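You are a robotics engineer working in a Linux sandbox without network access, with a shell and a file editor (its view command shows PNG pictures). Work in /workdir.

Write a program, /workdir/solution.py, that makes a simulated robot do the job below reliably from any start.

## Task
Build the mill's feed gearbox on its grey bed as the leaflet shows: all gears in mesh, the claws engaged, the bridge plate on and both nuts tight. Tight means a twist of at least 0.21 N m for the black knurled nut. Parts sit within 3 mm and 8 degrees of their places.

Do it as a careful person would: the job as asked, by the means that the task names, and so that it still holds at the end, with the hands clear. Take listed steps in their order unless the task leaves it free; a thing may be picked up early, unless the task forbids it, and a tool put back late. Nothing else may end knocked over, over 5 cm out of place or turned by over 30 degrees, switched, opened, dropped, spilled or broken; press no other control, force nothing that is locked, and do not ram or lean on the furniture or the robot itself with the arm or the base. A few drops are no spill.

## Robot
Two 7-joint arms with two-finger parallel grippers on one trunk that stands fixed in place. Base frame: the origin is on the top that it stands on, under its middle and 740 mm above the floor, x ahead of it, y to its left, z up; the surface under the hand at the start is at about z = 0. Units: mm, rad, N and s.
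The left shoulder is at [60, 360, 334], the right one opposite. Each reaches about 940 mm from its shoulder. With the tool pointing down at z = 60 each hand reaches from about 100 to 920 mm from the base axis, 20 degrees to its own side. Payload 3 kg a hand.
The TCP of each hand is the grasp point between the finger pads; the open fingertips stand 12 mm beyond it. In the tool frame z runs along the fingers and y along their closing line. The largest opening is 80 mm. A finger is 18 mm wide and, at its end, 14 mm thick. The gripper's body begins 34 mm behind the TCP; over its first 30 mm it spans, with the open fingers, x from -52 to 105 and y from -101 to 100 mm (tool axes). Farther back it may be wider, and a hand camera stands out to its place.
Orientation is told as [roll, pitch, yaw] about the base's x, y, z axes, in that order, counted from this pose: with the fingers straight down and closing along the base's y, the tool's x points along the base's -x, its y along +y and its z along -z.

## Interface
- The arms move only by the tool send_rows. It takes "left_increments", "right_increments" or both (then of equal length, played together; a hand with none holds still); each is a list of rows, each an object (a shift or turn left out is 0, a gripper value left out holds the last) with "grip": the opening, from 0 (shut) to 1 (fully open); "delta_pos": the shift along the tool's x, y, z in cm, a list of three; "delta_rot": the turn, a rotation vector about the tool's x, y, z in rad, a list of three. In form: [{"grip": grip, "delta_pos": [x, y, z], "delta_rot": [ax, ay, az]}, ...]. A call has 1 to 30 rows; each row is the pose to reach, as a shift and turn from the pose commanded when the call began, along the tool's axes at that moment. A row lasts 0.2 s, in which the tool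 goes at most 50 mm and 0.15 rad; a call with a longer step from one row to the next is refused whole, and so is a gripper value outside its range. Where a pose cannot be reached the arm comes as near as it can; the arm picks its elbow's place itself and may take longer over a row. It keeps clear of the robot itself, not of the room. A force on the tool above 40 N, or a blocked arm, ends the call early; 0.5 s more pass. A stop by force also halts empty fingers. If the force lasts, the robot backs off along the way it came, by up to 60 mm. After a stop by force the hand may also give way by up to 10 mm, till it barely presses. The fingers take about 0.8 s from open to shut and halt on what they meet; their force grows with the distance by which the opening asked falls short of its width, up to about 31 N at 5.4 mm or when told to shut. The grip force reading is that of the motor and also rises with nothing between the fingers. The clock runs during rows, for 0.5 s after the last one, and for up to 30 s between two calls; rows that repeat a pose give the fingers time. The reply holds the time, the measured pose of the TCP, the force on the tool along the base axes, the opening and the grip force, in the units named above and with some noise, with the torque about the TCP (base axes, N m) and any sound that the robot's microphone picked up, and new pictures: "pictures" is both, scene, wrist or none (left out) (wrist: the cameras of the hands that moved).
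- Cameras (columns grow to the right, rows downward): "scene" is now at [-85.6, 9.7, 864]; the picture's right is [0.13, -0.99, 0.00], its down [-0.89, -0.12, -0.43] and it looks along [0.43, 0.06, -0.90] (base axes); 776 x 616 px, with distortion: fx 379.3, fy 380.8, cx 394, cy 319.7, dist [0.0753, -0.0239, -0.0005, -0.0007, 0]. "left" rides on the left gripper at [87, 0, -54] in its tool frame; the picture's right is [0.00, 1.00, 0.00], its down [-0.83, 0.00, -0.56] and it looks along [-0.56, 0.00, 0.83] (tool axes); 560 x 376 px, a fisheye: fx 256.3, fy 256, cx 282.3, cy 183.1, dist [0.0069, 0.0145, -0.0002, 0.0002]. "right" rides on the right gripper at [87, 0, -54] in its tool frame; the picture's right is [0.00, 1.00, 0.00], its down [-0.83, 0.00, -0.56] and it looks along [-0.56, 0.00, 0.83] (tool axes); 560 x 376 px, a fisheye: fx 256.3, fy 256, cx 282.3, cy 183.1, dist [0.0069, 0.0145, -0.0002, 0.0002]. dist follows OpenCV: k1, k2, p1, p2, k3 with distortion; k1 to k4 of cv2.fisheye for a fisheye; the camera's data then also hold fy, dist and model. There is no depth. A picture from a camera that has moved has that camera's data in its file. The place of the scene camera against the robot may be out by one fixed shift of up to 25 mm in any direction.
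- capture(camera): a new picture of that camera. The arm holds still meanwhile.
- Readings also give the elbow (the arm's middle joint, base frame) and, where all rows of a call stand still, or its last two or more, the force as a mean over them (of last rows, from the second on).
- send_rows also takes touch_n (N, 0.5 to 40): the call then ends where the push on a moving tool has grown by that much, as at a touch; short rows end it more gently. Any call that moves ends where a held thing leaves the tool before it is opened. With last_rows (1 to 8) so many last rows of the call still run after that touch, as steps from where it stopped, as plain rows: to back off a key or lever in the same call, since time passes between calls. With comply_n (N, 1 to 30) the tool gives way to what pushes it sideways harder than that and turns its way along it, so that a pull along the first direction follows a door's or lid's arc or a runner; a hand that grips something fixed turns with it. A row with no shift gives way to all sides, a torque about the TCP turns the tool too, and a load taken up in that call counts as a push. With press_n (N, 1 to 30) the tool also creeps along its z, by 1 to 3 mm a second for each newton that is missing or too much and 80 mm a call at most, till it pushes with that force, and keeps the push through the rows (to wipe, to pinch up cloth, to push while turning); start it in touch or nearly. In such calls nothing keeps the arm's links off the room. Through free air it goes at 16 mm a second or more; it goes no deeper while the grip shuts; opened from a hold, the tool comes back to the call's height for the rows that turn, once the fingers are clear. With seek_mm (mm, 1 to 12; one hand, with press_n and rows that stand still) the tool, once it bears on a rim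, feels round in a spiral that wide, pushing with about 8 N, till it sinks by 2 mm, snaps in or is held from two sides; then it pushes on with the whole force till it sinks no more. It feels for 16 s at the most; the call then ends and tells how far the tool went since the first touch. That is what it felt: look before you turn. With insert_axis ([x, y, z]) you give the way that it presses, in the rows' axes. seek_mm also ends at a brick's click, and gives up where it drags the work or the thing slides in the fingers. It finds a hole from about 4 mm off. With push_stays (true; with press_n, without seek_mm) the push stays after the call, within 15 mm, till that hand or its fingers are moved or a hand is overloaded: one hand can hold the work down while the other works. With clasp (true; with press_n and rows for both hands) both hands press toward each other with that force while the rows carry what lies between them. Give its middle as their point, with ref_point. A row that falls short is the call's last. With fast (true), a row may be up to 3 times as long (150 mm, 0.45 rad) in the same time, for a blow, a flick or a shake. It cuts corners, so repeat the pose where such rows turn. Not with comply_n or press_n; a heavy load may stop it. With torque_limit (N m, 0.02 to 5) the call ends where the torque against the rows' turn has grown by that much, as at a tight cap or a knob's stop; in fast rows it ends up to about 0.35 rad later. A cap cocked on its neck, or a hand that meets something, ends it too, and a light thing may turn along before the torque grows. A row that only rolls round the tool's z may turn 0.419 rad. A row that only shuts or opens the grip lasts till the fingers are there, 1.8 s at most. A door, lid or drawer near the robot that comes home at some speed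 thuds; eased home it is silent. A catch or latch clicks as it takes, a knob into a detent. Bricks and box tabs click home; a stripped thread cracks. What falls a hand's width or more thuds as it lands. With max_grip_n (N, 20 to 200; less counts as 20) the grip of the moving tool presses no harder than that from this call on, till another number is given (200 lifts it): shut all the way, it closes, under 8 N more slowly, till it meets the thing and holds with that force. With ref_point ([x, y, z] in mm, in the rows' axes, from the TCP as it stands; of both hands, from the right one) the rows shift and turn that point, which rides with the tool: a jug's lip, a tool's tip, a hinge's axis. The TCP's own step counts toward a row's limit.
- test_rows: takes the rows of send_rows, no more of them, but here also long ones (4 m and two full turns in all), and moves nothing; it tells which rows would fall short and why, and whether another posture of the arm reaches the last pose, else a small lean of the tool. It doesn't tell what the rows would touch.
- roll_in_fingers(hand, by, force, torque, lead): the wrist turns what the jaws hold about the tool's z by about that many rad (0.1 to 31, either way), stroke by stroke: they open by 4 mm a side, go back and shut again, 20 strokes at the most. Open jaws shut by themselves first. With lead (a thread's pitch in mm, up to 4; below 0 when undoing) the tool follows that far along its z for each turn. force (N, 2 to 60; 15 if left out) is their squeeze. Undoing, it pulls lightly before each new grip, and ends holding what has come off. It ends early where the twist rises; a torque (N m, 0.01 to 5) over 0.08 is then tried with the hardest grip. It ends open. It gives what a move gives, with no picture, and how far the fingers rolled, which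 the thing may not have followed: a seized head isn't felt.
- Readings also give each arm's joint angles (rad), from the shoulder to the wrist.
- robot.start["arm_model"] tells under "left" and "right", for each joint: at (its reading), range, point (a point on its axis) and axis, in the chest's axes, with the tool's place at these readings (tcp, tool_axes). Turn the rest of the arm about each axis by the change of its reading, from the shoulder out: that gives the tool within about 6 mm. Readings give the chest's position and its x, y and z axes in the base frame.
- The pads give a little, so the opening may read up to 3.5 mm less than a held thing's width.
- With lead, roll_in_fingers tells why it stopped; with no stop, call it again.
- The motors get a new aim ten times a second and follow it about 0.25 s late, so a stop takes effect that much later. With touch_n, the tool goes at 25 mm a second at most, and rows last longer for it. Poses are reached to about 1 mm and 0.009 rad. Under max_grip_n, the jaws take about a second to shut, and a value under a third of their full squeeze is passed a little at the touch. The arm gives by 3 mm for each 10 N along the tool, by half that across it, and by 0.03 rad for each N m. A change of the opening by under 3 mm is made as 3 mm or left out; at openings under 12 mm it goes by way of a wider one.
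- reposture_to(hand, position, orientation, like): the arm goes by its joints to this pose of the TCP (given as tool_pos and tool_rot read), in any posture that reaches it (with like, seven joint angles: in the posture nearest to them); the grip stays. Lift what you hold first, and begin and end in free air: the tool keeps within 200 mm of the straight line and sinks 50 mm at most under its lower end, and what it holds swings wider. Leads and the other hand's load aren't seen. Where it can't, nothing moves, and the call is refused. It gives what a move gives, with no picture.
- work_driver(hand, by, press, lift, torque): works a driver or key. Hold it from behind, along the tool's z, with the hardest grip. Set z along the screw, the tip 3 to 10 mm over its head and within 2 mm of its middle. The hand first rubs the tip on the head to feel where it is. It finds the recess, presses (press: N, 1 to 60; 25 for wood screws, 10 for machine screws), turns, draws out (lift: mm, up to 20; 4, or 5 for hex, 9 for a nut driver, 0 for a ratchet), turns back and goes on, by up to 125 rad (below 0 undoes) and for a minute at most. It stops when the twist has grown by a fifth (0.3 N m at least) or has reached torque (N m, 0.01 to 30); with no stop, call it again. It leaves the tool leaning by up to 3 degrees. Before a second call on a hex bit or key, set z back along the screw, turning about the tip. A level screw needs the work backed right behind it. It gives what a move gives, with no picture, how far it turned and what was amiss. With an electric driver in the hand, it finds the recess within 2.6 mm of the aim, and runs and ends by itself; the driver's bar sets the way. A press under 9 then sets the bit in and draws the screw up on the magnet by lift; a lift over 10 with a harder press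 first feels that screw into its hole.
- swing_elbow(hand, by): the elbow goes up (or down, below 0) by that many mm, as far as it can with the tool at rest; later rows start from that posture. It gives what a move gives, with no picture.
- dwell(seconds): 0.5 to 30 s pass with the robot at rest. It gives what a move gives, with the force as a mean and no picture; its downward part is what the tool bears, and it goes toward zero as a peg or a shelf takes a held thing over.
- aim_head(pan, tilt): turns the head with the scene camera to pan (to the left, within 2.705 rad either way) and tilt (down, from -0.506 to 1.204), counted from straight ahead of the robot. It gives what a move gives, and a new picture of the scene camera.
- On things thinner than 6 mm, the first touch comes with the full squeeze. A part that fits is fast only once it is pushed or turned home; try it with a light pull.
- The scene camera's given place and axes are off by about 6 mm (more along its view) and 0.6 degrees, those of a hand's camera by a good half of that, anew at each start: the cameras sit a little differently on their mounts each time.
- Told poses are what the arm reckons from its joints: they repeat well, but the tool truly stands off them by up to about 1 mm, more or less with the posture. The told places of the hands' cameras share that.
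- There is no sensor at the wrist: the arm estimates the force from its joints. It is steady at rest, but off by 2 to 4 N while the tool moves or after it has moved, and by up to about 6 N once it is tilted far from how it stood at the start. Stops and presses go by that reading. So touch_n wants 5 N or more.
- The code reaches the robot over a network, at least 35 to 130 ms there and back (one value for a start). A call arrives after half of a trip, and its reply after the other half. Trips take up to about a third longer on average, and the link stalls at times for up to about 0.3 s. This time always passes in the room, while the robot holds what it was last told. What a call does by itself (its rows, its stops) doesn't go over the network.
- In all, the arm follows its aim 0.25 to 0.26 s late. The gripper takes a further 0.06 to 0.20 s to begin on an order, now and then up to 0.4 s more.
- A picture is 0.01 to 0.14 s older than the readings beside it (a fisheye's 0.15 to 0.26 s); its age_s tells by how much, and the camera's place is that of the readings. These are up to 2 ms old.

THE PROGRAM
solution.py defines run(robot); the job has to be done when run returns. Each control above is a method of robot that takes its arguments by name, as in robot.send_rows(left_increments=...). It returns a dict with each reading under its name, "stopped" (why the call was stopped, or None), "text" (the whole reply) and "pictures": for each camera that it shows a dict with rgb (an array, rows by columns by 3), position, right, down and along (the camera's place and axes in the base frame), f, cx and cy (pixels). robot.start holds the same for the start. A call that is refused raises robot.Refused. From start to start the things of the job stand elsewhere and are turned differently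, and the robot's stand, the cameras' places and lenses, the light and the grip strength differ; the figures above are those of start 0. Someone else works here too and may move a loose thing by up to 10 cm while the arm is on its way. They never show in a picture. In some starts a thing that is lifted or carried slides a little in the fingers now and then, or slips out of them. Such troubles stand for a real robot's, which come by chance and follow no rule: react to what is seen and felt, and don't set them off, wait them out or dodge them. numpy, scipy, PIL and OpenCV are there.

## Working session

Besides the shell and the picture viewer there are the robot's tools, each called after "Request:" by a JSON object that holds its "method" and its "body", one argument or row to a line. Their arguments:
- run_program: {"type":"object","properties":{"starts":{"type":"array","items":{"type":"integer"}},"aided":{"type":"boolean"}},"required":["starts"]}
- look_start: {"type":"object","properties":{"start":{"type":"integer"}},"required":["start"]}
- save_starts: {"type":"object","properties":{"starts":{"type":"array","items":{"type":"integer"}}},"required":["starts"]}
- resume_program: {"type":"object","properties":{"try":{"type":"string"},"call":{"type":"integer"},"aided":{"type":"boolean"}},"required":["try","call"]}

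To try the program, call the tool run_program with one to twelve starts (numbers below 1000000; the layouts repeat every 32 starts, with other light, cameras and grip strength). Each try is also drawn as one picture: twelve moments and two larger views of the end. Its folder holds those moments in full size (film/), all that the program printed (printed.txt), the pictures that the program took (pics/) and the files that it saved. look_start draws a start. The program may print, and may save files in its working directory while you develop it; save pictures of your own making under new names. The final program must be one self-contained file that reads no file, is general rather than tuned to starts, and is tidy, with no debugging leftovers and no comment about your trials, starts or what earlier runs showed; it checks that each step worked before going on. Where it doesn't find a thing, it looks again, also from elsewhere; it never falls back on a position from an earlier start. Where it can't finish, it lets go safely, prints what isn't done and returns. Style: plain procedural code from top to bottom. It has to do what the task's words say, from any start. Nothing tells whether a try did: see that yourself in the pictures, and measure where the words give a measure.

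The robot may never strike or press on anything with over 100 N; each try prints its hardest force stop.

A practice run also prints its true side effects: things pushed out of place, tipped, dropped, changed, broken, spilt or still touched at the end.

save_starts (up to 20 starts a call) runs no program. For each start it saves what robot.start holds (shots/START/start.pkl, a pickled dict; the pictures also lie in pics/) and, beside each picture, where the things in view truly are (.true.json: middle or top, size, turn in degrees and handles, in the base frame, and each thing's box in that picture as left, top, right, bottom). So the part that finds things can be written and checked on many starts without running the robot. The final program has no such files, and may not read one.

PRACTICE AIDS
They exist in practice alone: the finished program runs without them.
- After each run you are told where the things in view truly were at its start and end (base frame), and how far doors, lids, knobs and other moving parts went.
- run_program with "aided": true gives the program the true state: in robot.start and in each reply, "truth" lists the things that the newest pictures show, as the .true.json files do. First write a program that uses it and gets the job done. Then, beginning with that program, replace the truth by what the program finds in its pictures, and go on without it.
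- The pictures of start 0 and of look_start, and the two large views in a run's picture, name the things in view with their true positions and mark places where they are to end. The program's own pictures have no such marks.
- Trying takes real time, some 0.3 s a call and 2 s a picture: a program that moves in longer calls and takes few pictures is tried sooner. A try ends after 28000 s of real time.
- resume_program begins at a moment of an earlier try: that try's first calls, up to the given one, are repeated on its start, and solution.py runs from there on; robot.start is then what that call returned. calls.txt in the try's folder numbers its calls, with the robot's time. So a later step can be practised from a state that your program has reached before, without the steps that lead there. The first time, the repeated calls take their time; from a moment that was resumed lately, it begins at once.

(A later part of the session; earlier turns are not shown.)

```bash
cd /workdir && wc -l src/*.py && cat build.py && cat src/a_head.py src/b_arm.py
```

```text
  245 src/a_head.py
  150 src/b_arm.py
  117 src/c_see.py
   88 src/d_fit.py
  155 src/e_survey.py
  122 src/f_plan.py
  273 src/f_refind.py
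  492 src/g_steps.py
   79 src/x_kin.py
   60 src/x_vis.py
   41 src/y_dbg.py
   21 src/z_drop.py
    5 src/z_peek.py
    9 src/z_survey.py
   40 src/z_t1.py
    7 src/z_t2.py
   19 src/z_t3.py
   37 src/z_t4.py
   40 src/z_t5.py
 2000 total
import sys,glob,re
mode=sys.argv[1]
s=''.join(open(f).read() for f in sorted(glob.glob('/workdir/src/[a-h]_*.py')))
if mode=='final':
    s=''.join(l for l in s.splitlines(True) if '#DBG' not in l).rstrip()+'\n'
else:
    s=s.rstrip()+'\n\n\n'+open('/workdir/src/y_dbg.py').read()
    if mode!='dbg': s+=open(f'/workdir/src/z_{mode}.py').read()
open('/workdir/solution.py','w').write(s)
compile(s,'solution.py','exec'); print(len(s.splitlines()),'lines')
import dis,builtins,types
ns={}; code=compile(s,'solution.py','exec'); exec(code,ns)
used=set()
def walk(c):
    for i in dis.get_instructions(c):
        if i.opname in('LOAD_GLOBAL','LOAD_NAME'):
            used.add(i.argval)
            if i.argval not in ns and not hasattr(builtins,i.argval): print('UNDEFINED',i.argval,'in',c.co_name)
    for k in c.co_consts:
        if isinstance(k,types.CodeType): walk(k)
walk(code)
if mode=='final': print('unused:',[n for n in ns if n not in used and not n.startswith('__') and n!='run'])
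"""Builds the mill's feed gearbox on its bed. Lengths are in mm, angles in rad, forces in N."""
import cv2
import numpy as np
from scipy.optimize import least_squares
from scipy.spatial import KDTree
from scipy.spatial.transform import Rotation
import pickle, time  #DBG

UP = np.array([0., 0., 1.])
LEVEL = np.eye(3)[:2]
RING = np.array([(np.cos(angle), np.sin(angle), 0.) for angle in np.arange(36) * np.pi / 18])
ALL_YAWS = np.arange(24) * np.pi / 12

# The robot.
HANDS = ('right', 'left')
OTHER = {'right': 'left', 'left': 'right'}
SIDE = {'right': 1, 'left': -1}
DOWNWARD = np.diag([-1., 1., -1.])      # the tool's axes at roll = pitch = yaw = 0
UPPER_ARM, ELBOW_CRANK, FOREARM, WRIST_CRANK, HAND_LENGTH = 316., 82.5, 384., 88., 206.7
MOUNT = np.array([87., 0., -54.]), np.array([[0., -.827, -.5622], [1., 0., 0.], [0., -.5622, .827]])
TRAVEL_HEIGHT, APPROACH_HEIGHT = 195., 165.     # of the TCP, for moves by the joints and for straight ones
TILTS = (0., .2, .35, .55, .7, .85, .95)        # of the hand, where it cannot come straight down
DIPS = (-.42, -.55)                             # tilts in which it takes a lying part to stand it up
TIPPING_ANGLE = 1.45                            # by which it tips a part that is upside down
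FINGER_ROOM, NARROW_ROOM = 14., 2.              # how much wider than a part the fingers come down
RELEASE_ROOM = 9.                               # and go up
MOST_SLIDE = 8.                                 # by which a part may have slid down in the fingers
DETOUR_COST = 20.                               # of putting a part down and taking it again
NUT_GRIP = 30.                                  # which limits the twist on a nut

# Where a hand looks over the bench from: angle toward the other arm, distance from its shoulder, height and tilt.
NEAR_SPOTS = [(inward, 400., 300., .45) for inward in (-.35, .15, .65, 1.15)]
FAR_SPOTS = [(inward, 540., 290., .25) for inward in (1.1, .6, .1, -.5)] + [(inward, 400., 300., .45) for inward in (-.9, -1.45)]

# The bed. Places on it are counted along its length from the middle axle, positive toward the nearer stud.
BED_MIDDLE, BED_TOP, HOLE_RADIUS = -7.5, 20., 5.2
AXLE_PLACES, AXLE_TOP = (52.5, 0., -52.5), 81.
STUD_PLACES, STUD_TOP, THREAD_PITCH = (100., -115.), 86., 1.25
STAND_PLACES, STAND_FLOOR = (-40., 0., 40.), 6.
KIT_REACH = 440.        # the kit lies within this distance to either side of its bed
WALL_DISTANCE = 470.    # behind the bed

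# Colours as middle and spread of (log brightness, log red/green, log blue/green) against the mat.
COLOURS = {
    'mat': ((0., 0., 0.), (2., .07, .06)),
    'grey': ((.25, .17, .11), (.3, .06, .06)),
    'bright': ((.85, .19, .15), (.33, .06, .06)),
    'black': ((-.2, .17, .18), (.35, .07, .07)),
    'cream': ((.75, .25, 0.), (.35, .06, .07)),
    'brass': ((.3, .38, -.85), (.6, .14, .3)),
    'copper': ((-.1, .56, -.3), (.6, .17, .2)),
    'wood': ((.1, .46, -.28), (.35, .08, .1)),
    'blue': ((0., .03, .33), (.6, .1, .11)),
}

# The things as they stand upright, with heights from their foot.
#   size: length, width and height of a flat thing      body: (radius, bottom, top) of a round thing's cylinders
#   rims: (radius, height) of its sharp edges           teeth: their number and outer radius
#   face: (inner radius, outer radius, height) of the coloured face by which it is known
#   grips: (width between the fingers, height of the TCP, steepest tilt of the hand)
#   lying: height of the foot and slope of the axis when it lies on its side
THINGS = {
    'bed': dict(size=(265., 84., BED_TOP), colour='grey'),
    'lugs': dict(size=(310., 26., 10.), colour='grey'),
    'stand': dict(size=(128., 48., 20.), colour='wood'),
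    'plate': dict(size=(244., 30., 10.), colour='bright', grips=[(30., 13.5, .35)]),
    'stud': dict(body=[(4., 0., 66.)], rims=[(3., 66.)]),
    'axle': dict(body=[(5., 0., 76.)], rims=[(2.9, 0.), (2.9, 76.)], colour='bright', face=(0., 3., 76.),
                 grips=[(10., 63., 1.)], lying=(5., 0.), reversible=True),
    'bush': dict(body=[(12.4, 0., 4.), (7.9, 4., 47.)], colour='copper', face=(4.5, 8., 47.),
                 rims=[(5., 0.), (12.4, 0.), (12.4, 4.), (7.9, 46.8), (5., 46.8)],
                 grips=[(16., 42., 1.)], lying=(12.7, -.104)),
    'black gear': dict(body=[(14.5, 0., 12.), (12.2, 12., 42.)], teeth=(14, 20.), colour='black', face=(8.5, 12.2, 42.),
                       rims=[(8.2, 0.), (14.5, 0.), (14.5, 11.2), (12.2, 41.3), (8.2, 41.3)],
                       grips=[(24., 39., 1.)], lying=(22., -.24)),
    'steel gear': dict(body=[(31.7, 0., 12.), (13.6, 12., 18.)], teeth=(28, 37.5), colour='bright', face=(14., 32., 12.), height=23.,
                       rims=[(8.1, 0.), (31.7, 0.), (31.7, 11.), (13.6, 17.2), (8.1, 17.2)],
                       grips=[(27., 24.7, .35), (74., 13.5, .85)], lying=(37., 0.)),
    'spacer': dict(body=[(12.3, 0., 23.)], colour='bright', face=(8.5, 12.3, 22.5),
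                   rims=[(8.1, 0.), (12.3, 0.), (12.3, 22.1), (8.1, 22.1)],
                   grips=[(24., 26., 1.)], lying=(12., 0.), reversible=True),
    'brass gear': dict(body=[(17., 5., 17.), (12., 17., 24.)], teeth=(16, 22.5), colour='brass',
                       face=(9., 18., 20.), rims=[(8.1, 5.5), (17., 5.5), (17., 16.3), (12., 23.3), (8.1, 23.3)],
                       grips=[(44., 19., 1.), (24., 30., .35)], lying=(22., 0.)),
    'cream gear': dict(body=[(29.3, 0., 12.), (13.6, 12., 19.)], teeth=(26, 35.), colour='cream', face=(9., 30., 12.),
                       rims=[(8.1, 0.), (29.3, 0.), (29.3, 11.), (13.6, 18.), (8.1, 18.)],
                       grips=[(69., 13.5, .85), (27., 25., .35)], lying=(34.5, 0.)),
    'pillar': dict(body=[(10.2, 0., 48.)], colour='blue', face=(4., 10.3, 47.5),
                   rims=[(4., 0.), (10.2, 0.), (10.2, 47.2), (4., 47.2)],
                   grips=[(20., 42., 1.)], lying=(10., 0.), reversible=True),
    'nut': dict(body=[(8.7, 0., 5.), (14.8, 5., 17.)], colour='black', face=(5., 14.4, 17.),
                rims=[(4.4, .3), (8.7, .3), (8.7, 5.), (14.8, 5.5), (14.8, 16.2), (4.4, 16.2)],
                grips=[(29., 17., 1.)], lying=(14.6, 0.)),
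}

# The leaflet's steps as (part, place on the bed, height of the part's foot when it is home).
STEPS = ([('axle', along, 5.) for along in AXLE_PLACES] + [('bush', along, 20.) for along in AXLE_PLACES] +
         [('black gear', 52.5, 24.), ('steel gear', 0., 24.), ('spacer', -52.5, 24.), ('brass gear', 0., 42.),
          ('cream gear', -52.5, 47.)] + [('pillar', along, 20.) for along in STUD_PLACES] +
         [('plate', BED_MIDDLE, 68.)] + [('nut', along, 78.) for along in STUD_PLACES])

# Parts that may have to be turned to go home: how high they stand when teeth or claws meet end on, and the turns to try.
TURNS = {'steel gear': (12., (.11, .055, -.055, .028, -.083, .083, -.028)),
         'cream gear': (12., (.12, .06, -.06, .03, -.09, .09, -.03)),
         'brass gear': (5., (.7, -.7, .35, -.35, 1.05, -1.05)),
         'plate': (0., (.012, -.012, .024, -.024))}

S = {}      # all that the program has learnt so far


class Stuck(Exception):
    """A step cannot be finished."""


class Dropped(Exception):
    """The part has left the fingers."""


# ---------------------------------------------------------------- geometry

def turn(axis, angle):
    x, y, z = axis
    k = np.array([[0., -z, y], [z, 0., -x], [-y, x, 0.]])
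    return np.eye(3) + np.sin(angle) * k + (1 - np.cos(angle)) * k @ k


def turn_vector(matrix):
    return cv2.Rodrigues(matrix)[0].ravel()


def dot(a, b):
    return np.sum(a * b, -1, keepdims=True)


def unit(vector):
    return vector / np.sqrt(dot(vector, vector))


def wrap(angle, period=2 * np.pi):
    return (angle + period / 2) % period - period / 2


def heading(angle):
    return np.stack([np.cos(angle), np.sin(angle), np.zeros_like(angle)], -1)


def bearing(vector):
    return float(np.arctan2(vector[1], vector[0]))


def at_height(point, z):
    return np.array([point[0], point[1], z], float)


def apart(a, b):
    return float(np.hypot(a[0] - b[0], a[1] - b[1]))


def floor_grid(centre, reach_x, reach_y, cell):
    xs, ys = (centre[axis] + np.linspace(-reach, reach, round(2 * reach / cell) + 1) for axis, reach in enumerate((reach_x, reach_y)))
    return np.dstack(np.meshgrid(xs, ys, [0.], indexing='ij'))


def yaw_of(axes):
    return bearing(axes[:, 1]) - np.pi / 2


def tool_axes(yaw, tilt=0.):
    """Fingers down; a tilt about the closing line lifts the camera's side of the hand."""
    return turn(UP, yaw) @ turn((0., 1., 0.), tilt) @ DOWNWARD


# ---------------------------------------------------------------- things
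# A thing has a kind, the place of its foot, a yaw, and a lean by which its top is tipped toward that yaw.

def add_thing(kind, place, yaw=0., loose=True):
    S['things'].append(dict(kind=kind, place=place, yaw=yaw, lean=0., loose=loose, failed=set()))
    return S['things'][-1]


def is_flat(kind):
    return 'size' in THINGS[kind]


def height_of(kind):
    return THINGS[kind]['size'][2] if is_flat(kind) else THINGS[kind].get('height', THINGS[kind]['body'][-1][2])


def axes_of(thing):
    return turn(UP, thing['yaw']) @ turn((0., 1., 0.), thing['lean'])


def middle_of(thing):
    return thing['place'] + axes_of(thing)[:, 2] * height_of(thing['kind']) / 2


def shell(kind):
    """The cylinders of a round thing, teeth included."""
    body = THINGS[kind]['body']
    widest = max(body)[0]
    return [(THINGS[kind].get('teeth', (0, widest))[1] if radius == widest else radius, bottom, top) for radius, bottom, top in body]


def column(radius, bottom, top):
    rings = [(r, top) for r in np.arange(radius, 0, -8.)] + [(radius, z) for z in np.arange(bottom, top - 3, 10.)]
    return np.vstack([r * RING[::1 if r > 14 else 3] + z * UP for r, z in rings])


def cloud(thing):
    """Points on the outside of a thing."""
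    if is_flat(thing['kind']):
        length, width, top = THINGS[thing['kind']]['size']
        face = floor_grid((0, 0), length / 2, width / 2, 4.)
        edge = np.vstack([face[0], face[-1], face[:, 0], face[:, -1]])
        points = np.vstack([face.reshape(-1, 3) + top * UP] + [edge + z * UP for z in np.arange(0., top, 5.)])
    else:
        points = np.vstack([column(*piece) for piece in shell(thing['kind'])])
    return thing['place'] + points @ axes_of(thing).T


def footprint(thing, points, margin):
    """Which of these points lie within the margin of a thing, seen from above."""
    kind = thing['kind']
    local = np.abs((points - middle_of(thing)) @ turn(UP, thing['yaw']))[..., :2]
    if is_flat(kind):
        return (local - np.array(THINGS[kind]['size'][:2]) / 2).max(-1) < margin
    if is_lying(thing):
        return (local - (height_of(kind) / 2, max(shell(kind))[0])).max(-1) < margin
    return np.linalg.norm(local, axis=-1) < max(shell(kind))[0] + margin


def is_lying(thing):
    return 0 < thing['lean'] < np.pi


def others_than(thing):
    return [other for other in S['things'] if other is not thing]


def on_bed(hand, along, z=0.):
    """A point over the bed's middle line, as that arm reckons it."""
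    x, y, yaw = S['bed'][hand]
    return np.array([x, y, z]) + along * heading(yaw)


# ---------------------------------------------------------------- the arms

def call(name, **arguments):
    reply = getattr(S['robot'], name)(**arguments)
    if 'left_tool_pos' in reply:
        S['reading'] = reply
    if reply.get('stopped') and 'touch_n' not in arguments and 'torque_limit' not in arguments: log('   STOP', name, reply['stopped'][:150], [pose(h)[0] for h in HANDS])  #DBG
    if 'sound' in reply.get('text', ''): log('   SOUND', reply['text'][reply['text'].find('sound'):][:80])  #DBG
    return reply


def pose(hand):
    reading = S['reading']
    axes = Rotation.from_euler('xyz', reading[hand + '_tool_rot']).as_matrix() @ DOWNWARD
    return np.array(reading[hand + '_tool_pos']), axes


def opening(hand):
    return S['reading'][hand + '_gripper_width']


def shoulder(hand):
    return np.array(S['model'][hand]['point'][0]) + S['chest']


def around_shoulder(hand, inward, distance, z, tilt=0.):
    """The pose at that angle (toward the other arm) and distance from a shoulder, with the camera on the near side."""
    angle = SIDE[hand] * inward
    return at_height(shoulder(hand) + distance * heading(angle), z), tool_axes(angle, tilt)


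def posture(hand, pos, axes):
    """The easiest joint angles for a pose and how strained they are, or None where there are none.
    They are sought over the last joint's range and both ways of the wrist. The left arm mirrors the right."""
    mirror = np.array([1., SIDE[hand], 1.])
    tool_x, tool_y, tool_z = (axes * np.outer(mirror, mirror)).T
    q7 = np.tile(np.arange(-3.4, 1.85, .1), 2)[:, None]
    crank = np.sin(q7) * tool_y - np.cos(q7) * tool_x
    wrist = (pos - shoulder(hand)) * mirror - HAND_LENGTH * tool_z - WRIST_CRANK * crank

    bends = np.linspace(3.1, .5, 60)
    along = FOREARM + UPPER_ARM * np.cos(bends) + ELBOW_CRANK * np.sin(bends)
    across = ELBOW_CRANK * (np.cos(bends) - 1) - UPPER_ARM * np.sin(bends)
    span = np.sqrt(dot(wrist, wrist))
    q4, along, across = (np.interp(span, np.hypot(along, across), table) for table in (bends, along, across))

    ratio = along / np.hypot(dot(wrist, crank), dot(wrist, tool_z))
    way = np.repeat([-1, 1], len(q7) // 2)[:, None]
    q6 = wrap(np.arctan2(dot(wrist, crank), dot(wrist, tool_z)) + way * np.arccos(np.minimum(ratio, 1)))
    forearm = np.cos(q6) * tool_z + np.sin(q6) * crank
    fore_x = (wrist - along * forearm) / across
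    upper, upper_x = np.cos(q4) * forearm - np.sin(q4) * fore_x, np.sin(q4) * forearm + np.cos(q4) * fore_x
    wrist_x = np.sin(q6) * tool_z - np.cos(q6) * crank
    q5 = np.arctan2(dot(wrist_x, np.cross(forearm, fore_x)), dot(wrist_x, fore_x))
    lean = np.where(dot(upper * (1, 1, 0), wrist) < 0, -1, 1)
    q1 = np.arctan2(lean * upper[:, 1:2], lean * upper[:, :1])
    q2 = lean * np.arccos(np.clip(upper[:, 2:], -1, 1))
    hinge = heading(q1[:, 0] + np.pi / 2)
    q3 = np.arctan2(dot(upper_x, hinge), dot(upper_x, np.cross(hinge, upper)))

    joints = np.hstack([q1, q2, q3, q4, q5, q6, q7])
    low, high = np.transpose(S['model'][hand]['range'])
    elbow_height = UPPER_ARM * upper[:, 2] + ELBOW_CRANK * upper_x[:, 2]
    valid = ((joints > low + .035) & (joints < high - .035)).all(1) & (ratio[:, 0] < 1) & (q4[:, 0] > .62)
    valid &= (elbow_height > 0) & (np.abs(q5[:, 0]) < 1.7) & (wrist[:, 2] + shoulder(hand)[2] > 150)
    if not valid.any():
        return None
    strain = (320 - elbow_height) / 80 + (1.5 * np.abs(q5) + .15 * (q7 + .7) ** 2 + 6 * np.maximum(np.abs(q4 - 1.9) - .9, 0))[:, 0]
    best = np.where(valid, strain, np.inf).argmin()
    return joints[best], strain[best]


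def tool_pose(hand, joints):
    model = S['model'][hand]
    pos, axes = np.array(model['tcp']), np.transpose(model['tool_axes'])
    for point, axis, angle in list(zip(model['point'], model['axis'], joints - model['at']))[::-1]:
        pos, axes = point + turn(axis, angle) @ (pos - point), turn(axis, angle) @ axes
    return pos + S['chest'], axes


def check_hold(hand):
    held = S['held']
    if held and held['hand'] == hand:
        if 'left the tool' in (S['reading']['stopped'] or '') or opening(hand) < held['width'] - 5:
            raise Dropped


def jump(hand, pos, axes):
    """Goes to a pose by the joints, if the way is clear. Tells whether it got there."""
    found = posture(hand, pos, axes)
    if found is None or not way_is_clear(hand, found[0]):
        return False
    try:
        reply = call('reposture_to', hand=hand, position=pos.tolist(), like=found[0].tolist(),
                     orientation=Rotation.from_matrix(axes @ DOWNWARD).as_euler('xyz').tolist())
    except S['robot'].Refused as refusal:
        log('   refused', hand, pose(hand)[0], pos, np.array(S['reading'][hand + '_joint angles']), found[0], refusal)  #DBG
        return False
    arrived = not reply['stopped'] and np.linalg.norm(pose(hand)[0] - pos) < 5
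    S['aim'][hand] = (pos, axes) if arrived else pose(hand)
    check_hold(hand)
    return arrived


def row_to(hand, pos, axes, share=1.):
    start, start_axes = S['aim'][hand]
    return dict(delta_pos=(share * start_axes.T @ (pos - start) / 10).tolist(),
                delta_rot=(share * turn_vector(start_axes.T @ axes)).tolist())


def can_reach(hand, *poses):
    """Whether the hand can go straight from one of these poses to the next."""
    text = call('test_rows', **{hand + '_increments': [row_to(hand, *goal) for goal in poses]})['text']
    if 'fall short' in text: log('   test_rows', hand, poses[-1][0], text[text.find('row '):][:110])  #DBG
    return 'fall short' not in text


def move(hand, pos=None, axes=None, width=None, step=40., rest=0, **options):
    """Goes straight to a pose in steps, sets the opening, and then holds still for some rows. Tells whether it got there."""
    start, start_axes = S['aim'][hand]
    pos = start if pos is None else pos
    axes = start_axes if axes is None else axes
    steps = max(np.linalg.norm(pos - start) / step, np.linalg.norm(turn_vector(start_axes.T @ axes)) / .12)
    count = int(np.clip(np.ceil(steps), 1, 30 - rest))
    rows = [row_to(hand, pos, axes, min(number / count, 1)) for number in range(1, count + rest + 1)]
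    if width is not None:
        rows = [dict(row, grip=float(np.clip(width / 80, 0, 1))) for row in rows]
    reply = call('send_rows', **{hand + '_increments': rows}, **options)
    arrived = not reply['stopped'] and np.linalg.norm(pose(hand)[0] - pos) < 4
    S['aim'][hand] = (pos, axes) if arrived and 'press_n' not in options else pose(hand)
    check_hold(hand)
    return arrived


def set_opening(hand, width):
    move(hand, width=width, rest=3)


def rise(hand, z=APPROACH_HEIGHT):
    pos = S['aim'][hand][0]
    if pos[2] < z - 1:
        move(hand, at_height(pos, z))


def look(hand):
    move(hand, rest=1, pictures='wrist')
    keep(hand, S['reading']['pictures'][hand])  #DBG
    return make_view(hand, S['reading']['pictures'][hand], *pose(hand))
```

```bash
cd /workdir && cat src/g_steps.py
```

```text
# ---------------------------------------------------------------- picking up

def make_grip(width, tilt, foot, later, spin=0., askew=0.):
    """A grip tells the part's width, the hand's tilt, where the part's foot is in the tool's axes, the hand's tilt and
    the part's lean when it is put down again, how far the part's yaw is ahead of the hand's once the fingers are shut,
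    and by how much the fingers turn the part as they shut."""
    return dict(width=width, tilt=tilt, foot=foot, later=later, spin=spin, askew=askew)


def least_height(tilt):
    """The height of the TCP at which the finger tips, the plug or the camera come close to what the part rests on."""
    sin, cos = np.sin(tilt), np.cos(tilt)
    return max(1.5 + 9 * abs(sin) + 12 * cos, 5 + 52 * sin - 44 * cos, 5 - 106 * sin - 42 * cos)


def standing_grips(thing, tilt):
    """Tilted fingers reach as far down as straight ones. The plate can be taken anywhere near its middle."""
    sin, cos = np.sin(tilt), np.cos(tilt)
    holds = [(offset, spin) for offset in np.arange(-60., 61., 20.) for spin in (0., np.pi)] if thing['kind'] == 'plate' else [(0., 0.)]
    return [make_grip(width, tilt, tool_axes(0., tilt).T @ (offset - max(12 * sin - 9 * cos, 0), 0.,
                                                            -max(height + 9 * sin + 12 * cos - 12, least_height(tilt))), (tilt, 0.), spin)
            for width, height, steepest in THINGS[thing['kind']]['grips'] if tilt <= steepest for offset, spin in holds]


def lying_grips(thing, tilt):
    """A part that lies or leans is taken by its sides or its ends, if need be askew. Where the hand can tilt far enough,
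    as with its camera dipped toward the part's top, it stands the part up; else it lays it flat elsewhere."""
    shape, lean, length = THINGS[thing['kind']], thing['lean'], height_of(thing['kind'])
    girth, height, _ = max(shape['grips'])
    height, flat = min(height, length - 4), np.pi / 2 - shape['lying'][1]
    sides = [(girth, length, along, way) for along in {height, max(height - 25, length / 2)} for way in (0., np.pi)]
    ends = [(length, girth, length / 2, way) for way in (-np.pi / 2, np.pi / 2)]
    holds = [(width, along, spin, askew, tilt, flat) for width, across, along, spin in sides + ends * (lean == flat)
             for askew in (0., .3, -.3, .6, -.6) if abs(askew) < .6 * np.arctan2(across, width) and (lean > 1 or not askew)]
    holds += [(girth, height, spin, 0., hand_tilt, 0.) for hand_tilt in (tilt,) + DIPS * (tilt == 0) for spin in (0., np.pi)]
    grips = []
    for width, along, spin, askew, hand_tilt, later_lean in holds:
        line, yaw = axes_of(thing)[:, 2], thing['yaw'] - spin + askew
        axes, later_tilt = tool_axes(yaw, hand_tilt), hand_tilt + np.cos(spin) * (later_lean - lean)
        lift = max(least_height(hand_tilt) - shape['lying'][0] - along * line[2], max(shell(thing['kind']))[0] - 28, 0)
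        back = abs(np.sin(spin)) * (12 * np.sin(hand_tilt) + 9 * np.cos(hand_tilt) - 8)
        foot = axes.T @ -(along * line + lift * UP + back * heading(yaw))
        if lift < 11 + 2 * abs(hand_tilt) and -.45 < later_tilt < 1.4 and min(foot[2], foot[2] + length * line @ axes[:, 2]) > -30:
            grips.append(make_grip(width, hand_tilt, foot, (later_tilt, later_lean), spin, askew))
    return grips


def upturned_grips(thing, tilt):
    """A steeply tilted hand can tip a part that is upside down onto its side; else it can only put it elsewhere."""
    radius, bottom, top = max(shell(thing['kind']))
    height = height_of(thing['kind'])
    foot = (-max(12 * np.sin(tilt) - 9 * np.cos(tilt), 0), 0., height - max(height - (bottom + top) / 2 + 3, least_height(tilt)))
    later = (tilt - TIPPING_ANGLE, np.pi / 2) if tilt > .8 else (tilt, np.pi)
    return [make_grip(2 * radius - .5, tilt, tool_axes(0., tilt).T @ foot, later)]


def grips_for(thing, tilt):
    """All grips in that tilt, with the fingers' opening and a name.
    Where the hand cannot choose its yaw, the fingers may come down barely opened."""
    grips = (lying_grips if is_lying(thing) else upturned_grips if thing['lean'] else standing_grips)(thing, tilt)
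    rooms = (FINGER_ROOM, NARROW_ROOM) if has_direction(thing) else (FINGER_ROOM,)
    return [dict(grip, opening=grip['width'] / np.cos(grip['askew']) + 18 * np.tan(abs(grip['askew'])) + room, narrow=room < FINGER_ROOM,
                 name=(grip['tilt'], grip['spin'], grip['askew'], grip['width'] + room, round(grip['foot'][0])))
            for grip in grips for room in rooms]


def has_direction(thing):
    return thing['kind'] == 'plate' or is_lying(thing)


def ways_to_part(hand, points, thing, grip):
    yaws = [thing['yaw'] - grip['spin'] + grip['askew']] if has_direction(thing) else ALL_YAWS
    return ways_to(hand, points, thing['place'], grip['foot'], grip['opening'], grip['tilt'], yaws)


def ways_to_seat(hand, points, step, grip):
    (kind, along, seat), (tilt, lean) = step, grip['later']
    if lean or (tilt > .4 and kind == 'nut'):
        return []
    yaws = [S['bed'][hand][2] - grip['spin']] if kind == 'plate' else ALL_YAWS
    return ways_to(hand, points, on_bed(hand, along, seat), grip['foot'], grip['width'] + RELEASE_ROOM, tilt, yaws)


def best_plan(step, built=False):
    """The easiest way to get a part for this step, as (cost, part, hand, grip, whether it can go straight to its seat)."""
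    choices = [(hand, thing, obstacles(hand, thing, built)) for hand in S['hands']
               for thing in S['things'] if thing['kind'] == step[0] and thing['loose']]
    plans = []
    for tilt in TILTS:
        for hand, thing, points in choices:
            for grip in grips_for(thing, tilt):
                at_part = [] if ('part', hand, grip['name']) in thing['failed'] else ways_to_part(hand, points, thing, grip)
                if at_part:
                    at_seat = [] if ('seat', hand, grip['name']) in thing['failed'] else ways_to_seat(hand, points, step, grip)
                    cost = at_part[0][0] + .08 * abs(grip['foot'][0]) + 6 * grip['narrow'] + 10 * abs(grip['askew'])
                    cost += min(at_seat[0][0], DETOUR_COST) / 2 if at_seat else DETOUR_COST * (1 + grip['later'][1])
                    plans.append((cost + sum(5 + 10 * (name[1] == grip['spin']) for _, _, name in thing['failed']), thing, hand, grip, bool(at_seat)))
        if plans and min(plan[0] for plan in plans) < .75 * DETOUR_COST + 8 * tilt:
            break
    return min(plans, key=lambda plan: plan[0], default=None)


def close_on(hand, grasp, top, grip):
    """Lowers the open fingers round a part, a little to one side where they touch something, and shuts them."""
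    for shift in (0., .9, -.9, 1.8, -1.8):
        goal = grasp + shift * S['aim'][hand][1][:, 1]
        move(hand, at_height(goal, max(top + 17, BED_TOP + 16, grasp[2] + 4)))
        arrived = move(hand, goal, step=3., touch_n=8) or pose(hand)[0][2] < grasp[2] + 2
        if not arrived: log('   TOUCHED', shift, pose(hand)[0] - grasp, bool(S['reading']['stopped']))  #DBG
        if arrived:
            set_opening(hand, 0.)
            log('   grip', hand, 'width', opening(hand), pose(hand)[0] - grasp)  #DBG
            return grip['width'] - 5 < opening(hand) < grip['width'] + 2.5
        if not S['reading']['stopped']:
            break
        move(hand, at_height(pose(hand)[0], pose(hand)[0][2] + 4))
    return False


def pick(thing, hand, grip):
    """Goes to a part, measures it and takes it. Tells whether the hand holds it."""
    planned = dict(thing)
    if not come_over(hand, ways_to_part(hand, obstacles(hand, thing), thing, grip)):
        thing['failed'].add(('part', hand, grip['name']))
        return False
    set_opening(hand, grip['opening'])
    D['tag'] = 'high_' + thing['kind'][:5]; D['info'] = dict(thing)  #DBG
    follow_moves(look(hand))
    if apart(thing['place'], planned['place']) > 12:
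        return False
    top = cloud(thing)[:, 2].max()
    move(hand, at_height(S['aim'][hand][0], min(top + (100 if thing['kind'] == 'plate' else 45), APPROACH_HEIGHT)))
    D['tag'] = 'low_' + thing['kind'][:5]; D['info'] = dict(thing)  #DBG
    if not measure(look(hand), thing):
        find_again(thing)
        return False
    if abs(wrap(thing['yaw'] - planned['yaw'])) > .3:
        return False
    axes = turn(UP, thing['yaw'] - planned['yaw']) @ S['aim'][hand][1]
    grasp = thing['place'] - axes @ grip['foot']
    move(hand, at_height(grasp, S['aim'][hand][0][2]), axes)
    if close_on(hand, grasp, top, grip):
        pos, axes = pose(hand)
        foot = axes.T @ (thing['place'] - pos)
        foot[1] = 0. if grip['askew'] else grip['foot'][1]
        S['held'] = dict(grip, thing=thing, hand=hand, width=opening(hand), foot=foot, points=(cloud(thing)[::7] - pos) @ axes)
    else:
        log('   PICK FAILED', pose(hand)[0] - grasp, S['reading']['stopped'], opening(hand))  #DBG
        thing['failed'].add(('part', hand, grip['name']))
        empty = opening(hand) < 3
        set_opening(hand, grip['opening'])
        if empty:
            find_again(thing)
    rise(hand)
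    return bool(S['held'])


# ---------------------------------------------------------------- putting down

def held_foot(hand):
    pos, axes = pose(hand)
    return pos + axes @ S['held']['foot']


def carry(hand, foot, axes=None, **options):
    """Moves the held part's foot to a point."""
    axes = S['aim'][hand][1] if axes is None else axes
    return move(hand, foot - axes @ S['held']['foot'], axes, **options)


def lower(hand, goal, z, step=2.):
    """Lowers the held part over the goal till its foot is at z or it touches. Returns the foot's height."""
    for height in np.r_[np.arange(held_foot(hand)[2] - 29 * step, z, -29 * step), z]:
        if not carry(hand, at_height(goal, height), step=step, touch_n=8):
            break
    log('   down', held_foot(hand) - at_height(goal, 0), (S['reading']['stopped'] or '')[:18], S['reading'][hand + '_wrist_force'])  #DBG
    return held_foot(hand)[2]


def let_go(hand):
    width, S['held'] = S['held']['width'], None
    set_opening(hand, width + RELEASE_ROOM)
    rise(hand)


def free_places(hand, thing, points, yaws):
    """Where a part can lie on the open mat, as (place, yaw), the roomiest and handiest first."""
    places = floor_grid((400, S['bed'][hand][1]), 160, 420, 20.).reshape(-1, 3)
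    reach = {arm: np.linalg.norm(places - at_height(shoulder(arm), 0), axis=1) for arm in S['hands']}
    awkward = sum(np.maximum(np.abs(distance - 510) - 170, 0) * (1. if arm == hand else .2) for arm, distance in reach.items())
    tree, found = KDTree(points[:, :2]), []
    for yaw in yaws:
        edge = cloud(dict(thing, place=np.zeros(3), yaw=yaw))[::11]
        room = tree.query((places[:, None] + edge)[..., :2], distance_upper_bound=70.)[0].min(1)
        cost = np.maximum(70 - room, 0) + awkward + .03 * np.linalg.norm(places - S['aim'][hand][0], axis=1)
        found += [(cost[index], places[index], yaw) for index in np.flatnonzero(room > 12)]
    return [(place, yaw) for _, place, yaw in sorted(found, key=lambda entry: entry[0])]


def can_be_stood_up(hand, points, thing):
    return any(ways_to_part(hand, points, thing, grip) for grip in grips_for(thing, 0.) if not grip['later'][1])


def put_down(hand):
    """Puts the held part on a free place of the mat; one that is to lie, so that it can be stood up from there."""
    held = S['held']
    thing, (tilt, lean) = held['thing'], held['later']
    resting = dict(thing, lean=lean)
    rest = posed(thing, np.zeros(3), 0., lean)['place'][2] if lean else 0.
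    z = max(least_height(tilt) - 2 + (tool_axes(0., tilt) @ held['foot'])[2], rest)
    yaws = ALL_YAWS[::2] if thing['kind'] == 'plate' else np.pi + np.arange(-1.3, 1.4, .65) if is_lying(resting) else [0.]
    points, tries = obstacles(hand, thing, built=True), 0
    for place, yaw in free_places(hand, resting, points, yaws)[:400]:
        ways = ways_to(hand, points, at_height(place, z), held['foot'], held['width'] + FINGER_ROOM + 10, tilt,
                       [yaw - held['spin']] if has_direction(resting) else ALL_YAWS)
        if not ways or ways[0][0] > DETOUR_COST:
            continue
        if is_lying(resting) and not can_be_stood_up(hand, points, dict(resting, place=at_height(place, rest), yaw=yaw)):
            continue
        if come_over(hand, ways):
            carry(hand, at_height(place, z + 20))
            lower(hand, place, z - (3 if z == rest else 0), 1.)
            thing.update(place=at_height(held_foot(hand), rest), yaw=yaw, lean=lean, failed=set())
            log('   put down', thing['kind'], thing['place'], 'yaw %.2f lean %.2f cost %.1f' % (yaw, lean, ways[0][0]), 'z', z)  #DBG
            return let_go(hand)
        tries += 1
        if tries == 4:
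            break
    raise Stuck('no free place to put the %s down' % thing['kind'])


# ---------------------------------------------------------------- setting in

def entry_height(step):
    kind, along, _ = step
    return BED_TOP if kind == 'axle' else STUD_TOP if kind == 'plate' or along in STUD_PLACES else AXLE_TOP


def feel_for_hole(hand):
    """Feels round in a spiral till the held part sinks. Returns where its foot then is."""
    down = S['aim'][hand][1].T @ -UP
    move(hand, rest=4, press_n=9, seek_mm=4, insert_axis=down.tolist())
    log('   SEEK', held_foot(hand), S['reading']['t'], S['reading']['stopped'])  #DBG
    return held_foot(hand)


def can_turn(hand, points, foot, axes):
    """Whether the hand has room and a posture with the held part's foot there and these axes."""
    pos = foot - axes @ S['held']['foot']
    return bool(posture(hand, pos, axes)) and gaps(points, pos, axes, S['held']['width'] + RELEASE_ROOM).min() > 0


def slide_on(hand, step):
    """Lowers the held part home, feeling for its hole where it meets a rim and turning it where teeth or claws meet
    end on. Returns how far above its seat the part seems to have stopped."""
    kind, along, seat = step
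    goal, axes, points = on_bed(hand, along, seat), S['aim'][hand][1], obstacles(hand, S['held']['thing'])
    end_on, angles = TURNS.get(kind, (0., ()))
    turns = [turn(UP, angle) @ axes for angle in angles if can_turn(hand, points, goal, turn(UP, angle) @ axes)]
    carry(hand, at_height(goal, entry_height(step) + 12))
    z, felt_at = lower(hand, goal, seat - 1.5), []
    while z > seat + 2:
        vain = sum(abs(height - z) < 2 for height in felt_at)
        may_feel = vain < (1 if z < seat + MOST_SLIDE else 2) and len(felt_at) < 5
        if turns and (abs(z - seat - end_on) < 1.3 or vain or not may_feel):
            carry(hand, at_height(goal, z + 3))
            carry(hand, at_height(goal, z + 3), turns.pop(0))
        elif may_feel:
            felt_at.append(z)
            goal = feel_for_hole(hand)
            carry(hand, goal + UP)
        else:
            break
        z = lower(hand, goal, seat - 1.5)
    return z - seat


def free_turn(hand, step, way):
    """How far the hand can turn that way about the upright with a nut."""
    pos, axes = S['aim'][hand]
    points, angles = obstacles(hand, S['held']['thing']), []
    for angle in way * np.arange(.25, 1.51, .25):
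        if not can_turn(hand, points, on_bed(hand, *step[1:]), turn(UP, angle) @ axes):
            break
        angles.append(angle)
    while angles and not can_reach(hand, *[(pos, turn(UP, angle) @ axes) for angle in angles]):
        angles.pop()
    return angles[-1] if angles else 0.


def stroke(hand, axes):
    """Turns the nut till the hand has these axes, following the thread down."""
    pos, before = S['aim'][hand]
    move(hand, pos - wrap(yaw_of(before) - yaw_of(axes)) * THREAD_PITCH / (2 * np.pi) * UP, axes)
    log('   stroke %.2f' % wrap(yaw_of(before) - yaw_of(pose(hand)[1])), pose(hand)[0], (S['reading']['stopped'] or '')[:40], S['reading'][hand + '_wrist_force'], S['reading'][hand + '_torque'], S['reading'][hand + '_grasp_force'])  #DBG


def start_nut(hand, step, first, last):
    """Sets the held nut on its stud, turns it once and pulls lightly to feel whether the thread has caught."""
    goal = on_bed(hand, step[1], STUD_TOP + 10)
    for _ in range(4):
        carry(hand, goal)
        carry(hand, goal, first)
        if lower(hand, goal, STUD_TOP - 4, 1.) > STUD_TOP + 1:
            goal = at_height(feel_for_hole(hand), goal[2])
        stroke(hand, last)
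        pos = pose(hand)[0]
        caught = not move(hand, pos + 6 * UP, step=.7, touch_n=10)
        log('   pull', caught, pose(hand)[0] - pos, S['reading'][hand + '_wrist_force'])  #DBG
        if caught:
            move(hand, pos)
            return True
    return False


def tighten(hand, sweep):
    """Turns on in small steps, and counts how often the fingers are forced apart over a corner of the knurl.
    A free nut follows them; only a tight one makes them slip, at a twist of 0.3 to 0.5 N m."""
    slips, narrowest, (pos, first) = 0, opening(hand), S['aim'][hand]
    widths = []  #DBG
    for angle in np.arange(.09, sweep, .09):
        move(hand, pos, turn(UP, -angle) @ first)
        widths.append(opening(hand))  #DBG
        if opening(hand) > narrowest + .5:
            slips, narrowest = slips + 1, opening(hand)
        narrowest = min(narrowest, opening(hand))
    log('   tighten', slips, widths)  #DBG
    return slips


def screw_on(hand, step):
    """Runs the held nut down, stroke by stroke, and tightens it. Tells whether its thread caught."""
    _, along, seat = step
    held = S['held']
    carry(hand, on_bed(hand, along, STUD_TOP + 10))
    first, last = (turn(UP, free_turn(hand, step, way)) @ S['aim'][hand][1] for way in (1, -1))
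    sweep = wrap(yaw_of(first) - yaw_of(last))
    if sweep < .7 or not start_nut(hand, step, first, last):
        return False
    place, slips = held_foot(hand), 0
    for turned in np.arange(sweep, 60., sweep):
        z = STUD_TOP - 1 - turned * THREAD_PITCH / (2 * np.pi)
        set_opening(hand, held['width'] + RELEASE_ROOM)
        move(hand, at_height(place, max(z, seat)) - first @ held['foot'], first)
        move(hand, width=0., rest=4, max_grip_n=NUT_GRIP)
        if z > seat + .3:
            stroke(hand, last)
        else:
            slips += tighten(hand, sweep)
        if slips >= 4:
            log('   turned %.1f' % turned, slips)  #DBG
            return move(hand, rest=1, max_grip_n=200) or True
    let_go(hand)
    raise Stuck('the nut does not get tight')


def height_on_pin(hand, thing, step):
    """Looks at a step's pin from close by. Returns the height of the part's foot on it, or None if it is not there."""
    kind, along, seat = step
    middle, reach = (seat + entry_height(step)) / 2, (entry_height(step) - seat) / 2 + 2
    over = on_bed(hand, along, max(seat + height_of(kind) + 35, STUD_TOP + 30))
    if not come_over(hand, ways_to(hand, obstacles(hand, thing), over, np.zeros(3), 80., .2, ALL_YAWS)):
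        return None
    move(hand, over, width=80., rest=2)
    D['tag'] = 'pin_' + kind[:5]; D['info'] = dict(thing)  #DBG
    view = look(hand)
    trial = dict(thing, place=on_bed(hand, along, middle), yaw=0., lean=0.)
    trial['place'], score = fit_edges([view], trial, [UP], reach)
    inner, outer, top = THINGS[kind]['face']
    face = sample(likeness(view, THINGS[kind]['colour']), project(view, trial['place'] + top * UP + (inner + outer) / 2 * RING))
    log('   ON PIN', kind, trial['place'], '%.2f %.2f' % (score, face.mean()), tr(over, kind))  #DBG
    return trial['place'][2] if score > .45 and face.mean() > .1 else None


def settle(hand, thing, step):
    """Looks whether a part that may be on its pin is home. If it sits too high or is gone, it is to be taken again."""
    kind, along, seat = step
    z = height_on_pin(hand, thing, step)
    if z is None:
        find_again(thing)
    else:
        thing.update(place=on_bed(hand, along, z), lean=0., loose=z > seat + 2.5, failed=set())


def set_in(hand, step):
    """Takes the held part to its place, brings it home and lets go. Where it can't, the part is still held."""
    held, (kind, along, seat) = S['held'], step
    thing = held['thing']
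    if not come_over(hand, ways_to_seat(hand, obstacles(hand, thing), step, held)):
        return
    if D['aided']: D['tag'] = 'held_' + step[0][:5]; D['info'] = dict(S['held']); look(hand); held_error(hand)  #DBG
    excess = (0. if screw_on(hand, step) else np.inf) if kind == 'nut' else slide_on(hand, step)
    if excess > MOST_SLIDE:
        return rise(hand)
    let_go(hand)
    thing.update(place=on_bed(hand, along, seat), yaw=S['bed'][hand][2], lean=0., loose=False)
    if excess > 2 and kind not in ('axle', 'plate'):
        settle(hand, thing, step)


# ---------------------------------------------------------------- the job

def fetch(step, aside=False):
    """Makes one try at a step's part: it goes to its seat, or to a handier place. Tells whether the step is done."""
    plan = best_plan(step)
    if plan is None:
        return plan_afresh(step)
    cost, thing, hand, grip, direct = plan
    log(step, hand, grip['name'], thing['place'], 'lean %.2f' % thing['lean'], 'cost %.1f' % cost, direct, 't', S['reading']['t'])  #DBG
    fallen = thing['lean'] > 0
    try:
        if pick(thing, hand, grip) and direct and not aside:
            set_in(hand, step)
        if S['held']:
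            put_down(hand)
            if fallen:
                find_again(thing)
    except Dropped:
        foot, S['held'] = held_foot(hand), None
        log('DROPPED', thing['kind'], foot, S['reading']['t'], S['reading']['stopped'])  #DBG
        thing.update(place=at_height(foot, 0.), lean=0., failed=set())
        set_opening(hand, grip['width'] + RELEASE_ROOM)
        rise(hand)
        if apart(foot, on_bed(hand, step[1])) < 25 and thing['kind'] != 'plate':
            settle(hand, thing, step)
        else:
            find_again(thing)
    return not thing['loose']


def plan_afresh(step):
    """Forgets the grips that failed on this step's parts, to try them once more."""
    parts = [thing for thing in S['things'] if thing['kind'] == step[0] and thing['failed']]
    if not parts:
        raise Stuck('no way to take the ' + step[0])
    for thing in parts:
        thing['failed'] = set()
    return False


def make_room_for_plate():
    """Moves the plate away from the bed where the built gearbox would keep the hand from it."""
    step = next(step for step in STEPS if step[0] == 'plate')
    for _ in range(4):
        later = best_plan(step, built=True)
        log('plate later', later and later[0])  #DBG
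        if later and later[0] < 1.5 * DETOUR_COST or best_plan(step) is None:
            return
        fetch(step, aside=True)


def clear_hands():
    hand = S['working']
    if S['held']:
        try:
            put_down(hand)
        except (Stuck, Dropped):
            if S['held']:
                lower(hand, held_foot(hand), 0.)
                let_go(hand)
    if hand:
        withdraw(hand)
        rise(hand, 280.)


def begin(robot):
    S.clear()
    S.update(robot=robot, reading=robot.start, model=robot.start['arm_model'], chest=np.array(robot.start['chest position']),
             mount={hand: MOUNT for hand in HANDS}, mat={}, bed={}, views=[], things=[], working=None,
             hands=[], clutter=np.zeros((0, 3)), held=None)
    S['aim'] = {hand: pose(hand) for hand in HANDS}


def run(robot):
    begin(robot)
    D['aided'] = 'truth' in robot.start and D['held']  #DBG
    to_do = list(STEPS)
    try:
        survey()
        take_stock()
        map_clutter()
        save('survey')  #DBG
        make_room_for_plate()
        while to_do:
            if not any(fetch(to_do[0]) for _ in range(16)):
                raise Stuck('the %s could not be set in' % to_do[0][0])
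            to_do.pop(0)
            save('step%d' % (len(STEPS) - len(to_do)))  #DBG
        print('The gearbox is built.')
    except Stuck as trouble:
        print('Stopped: %s. Not done: %s.' % (trouble, ', '.join(kind for kind, _, _ in to_do)))
    clear_hands()
```

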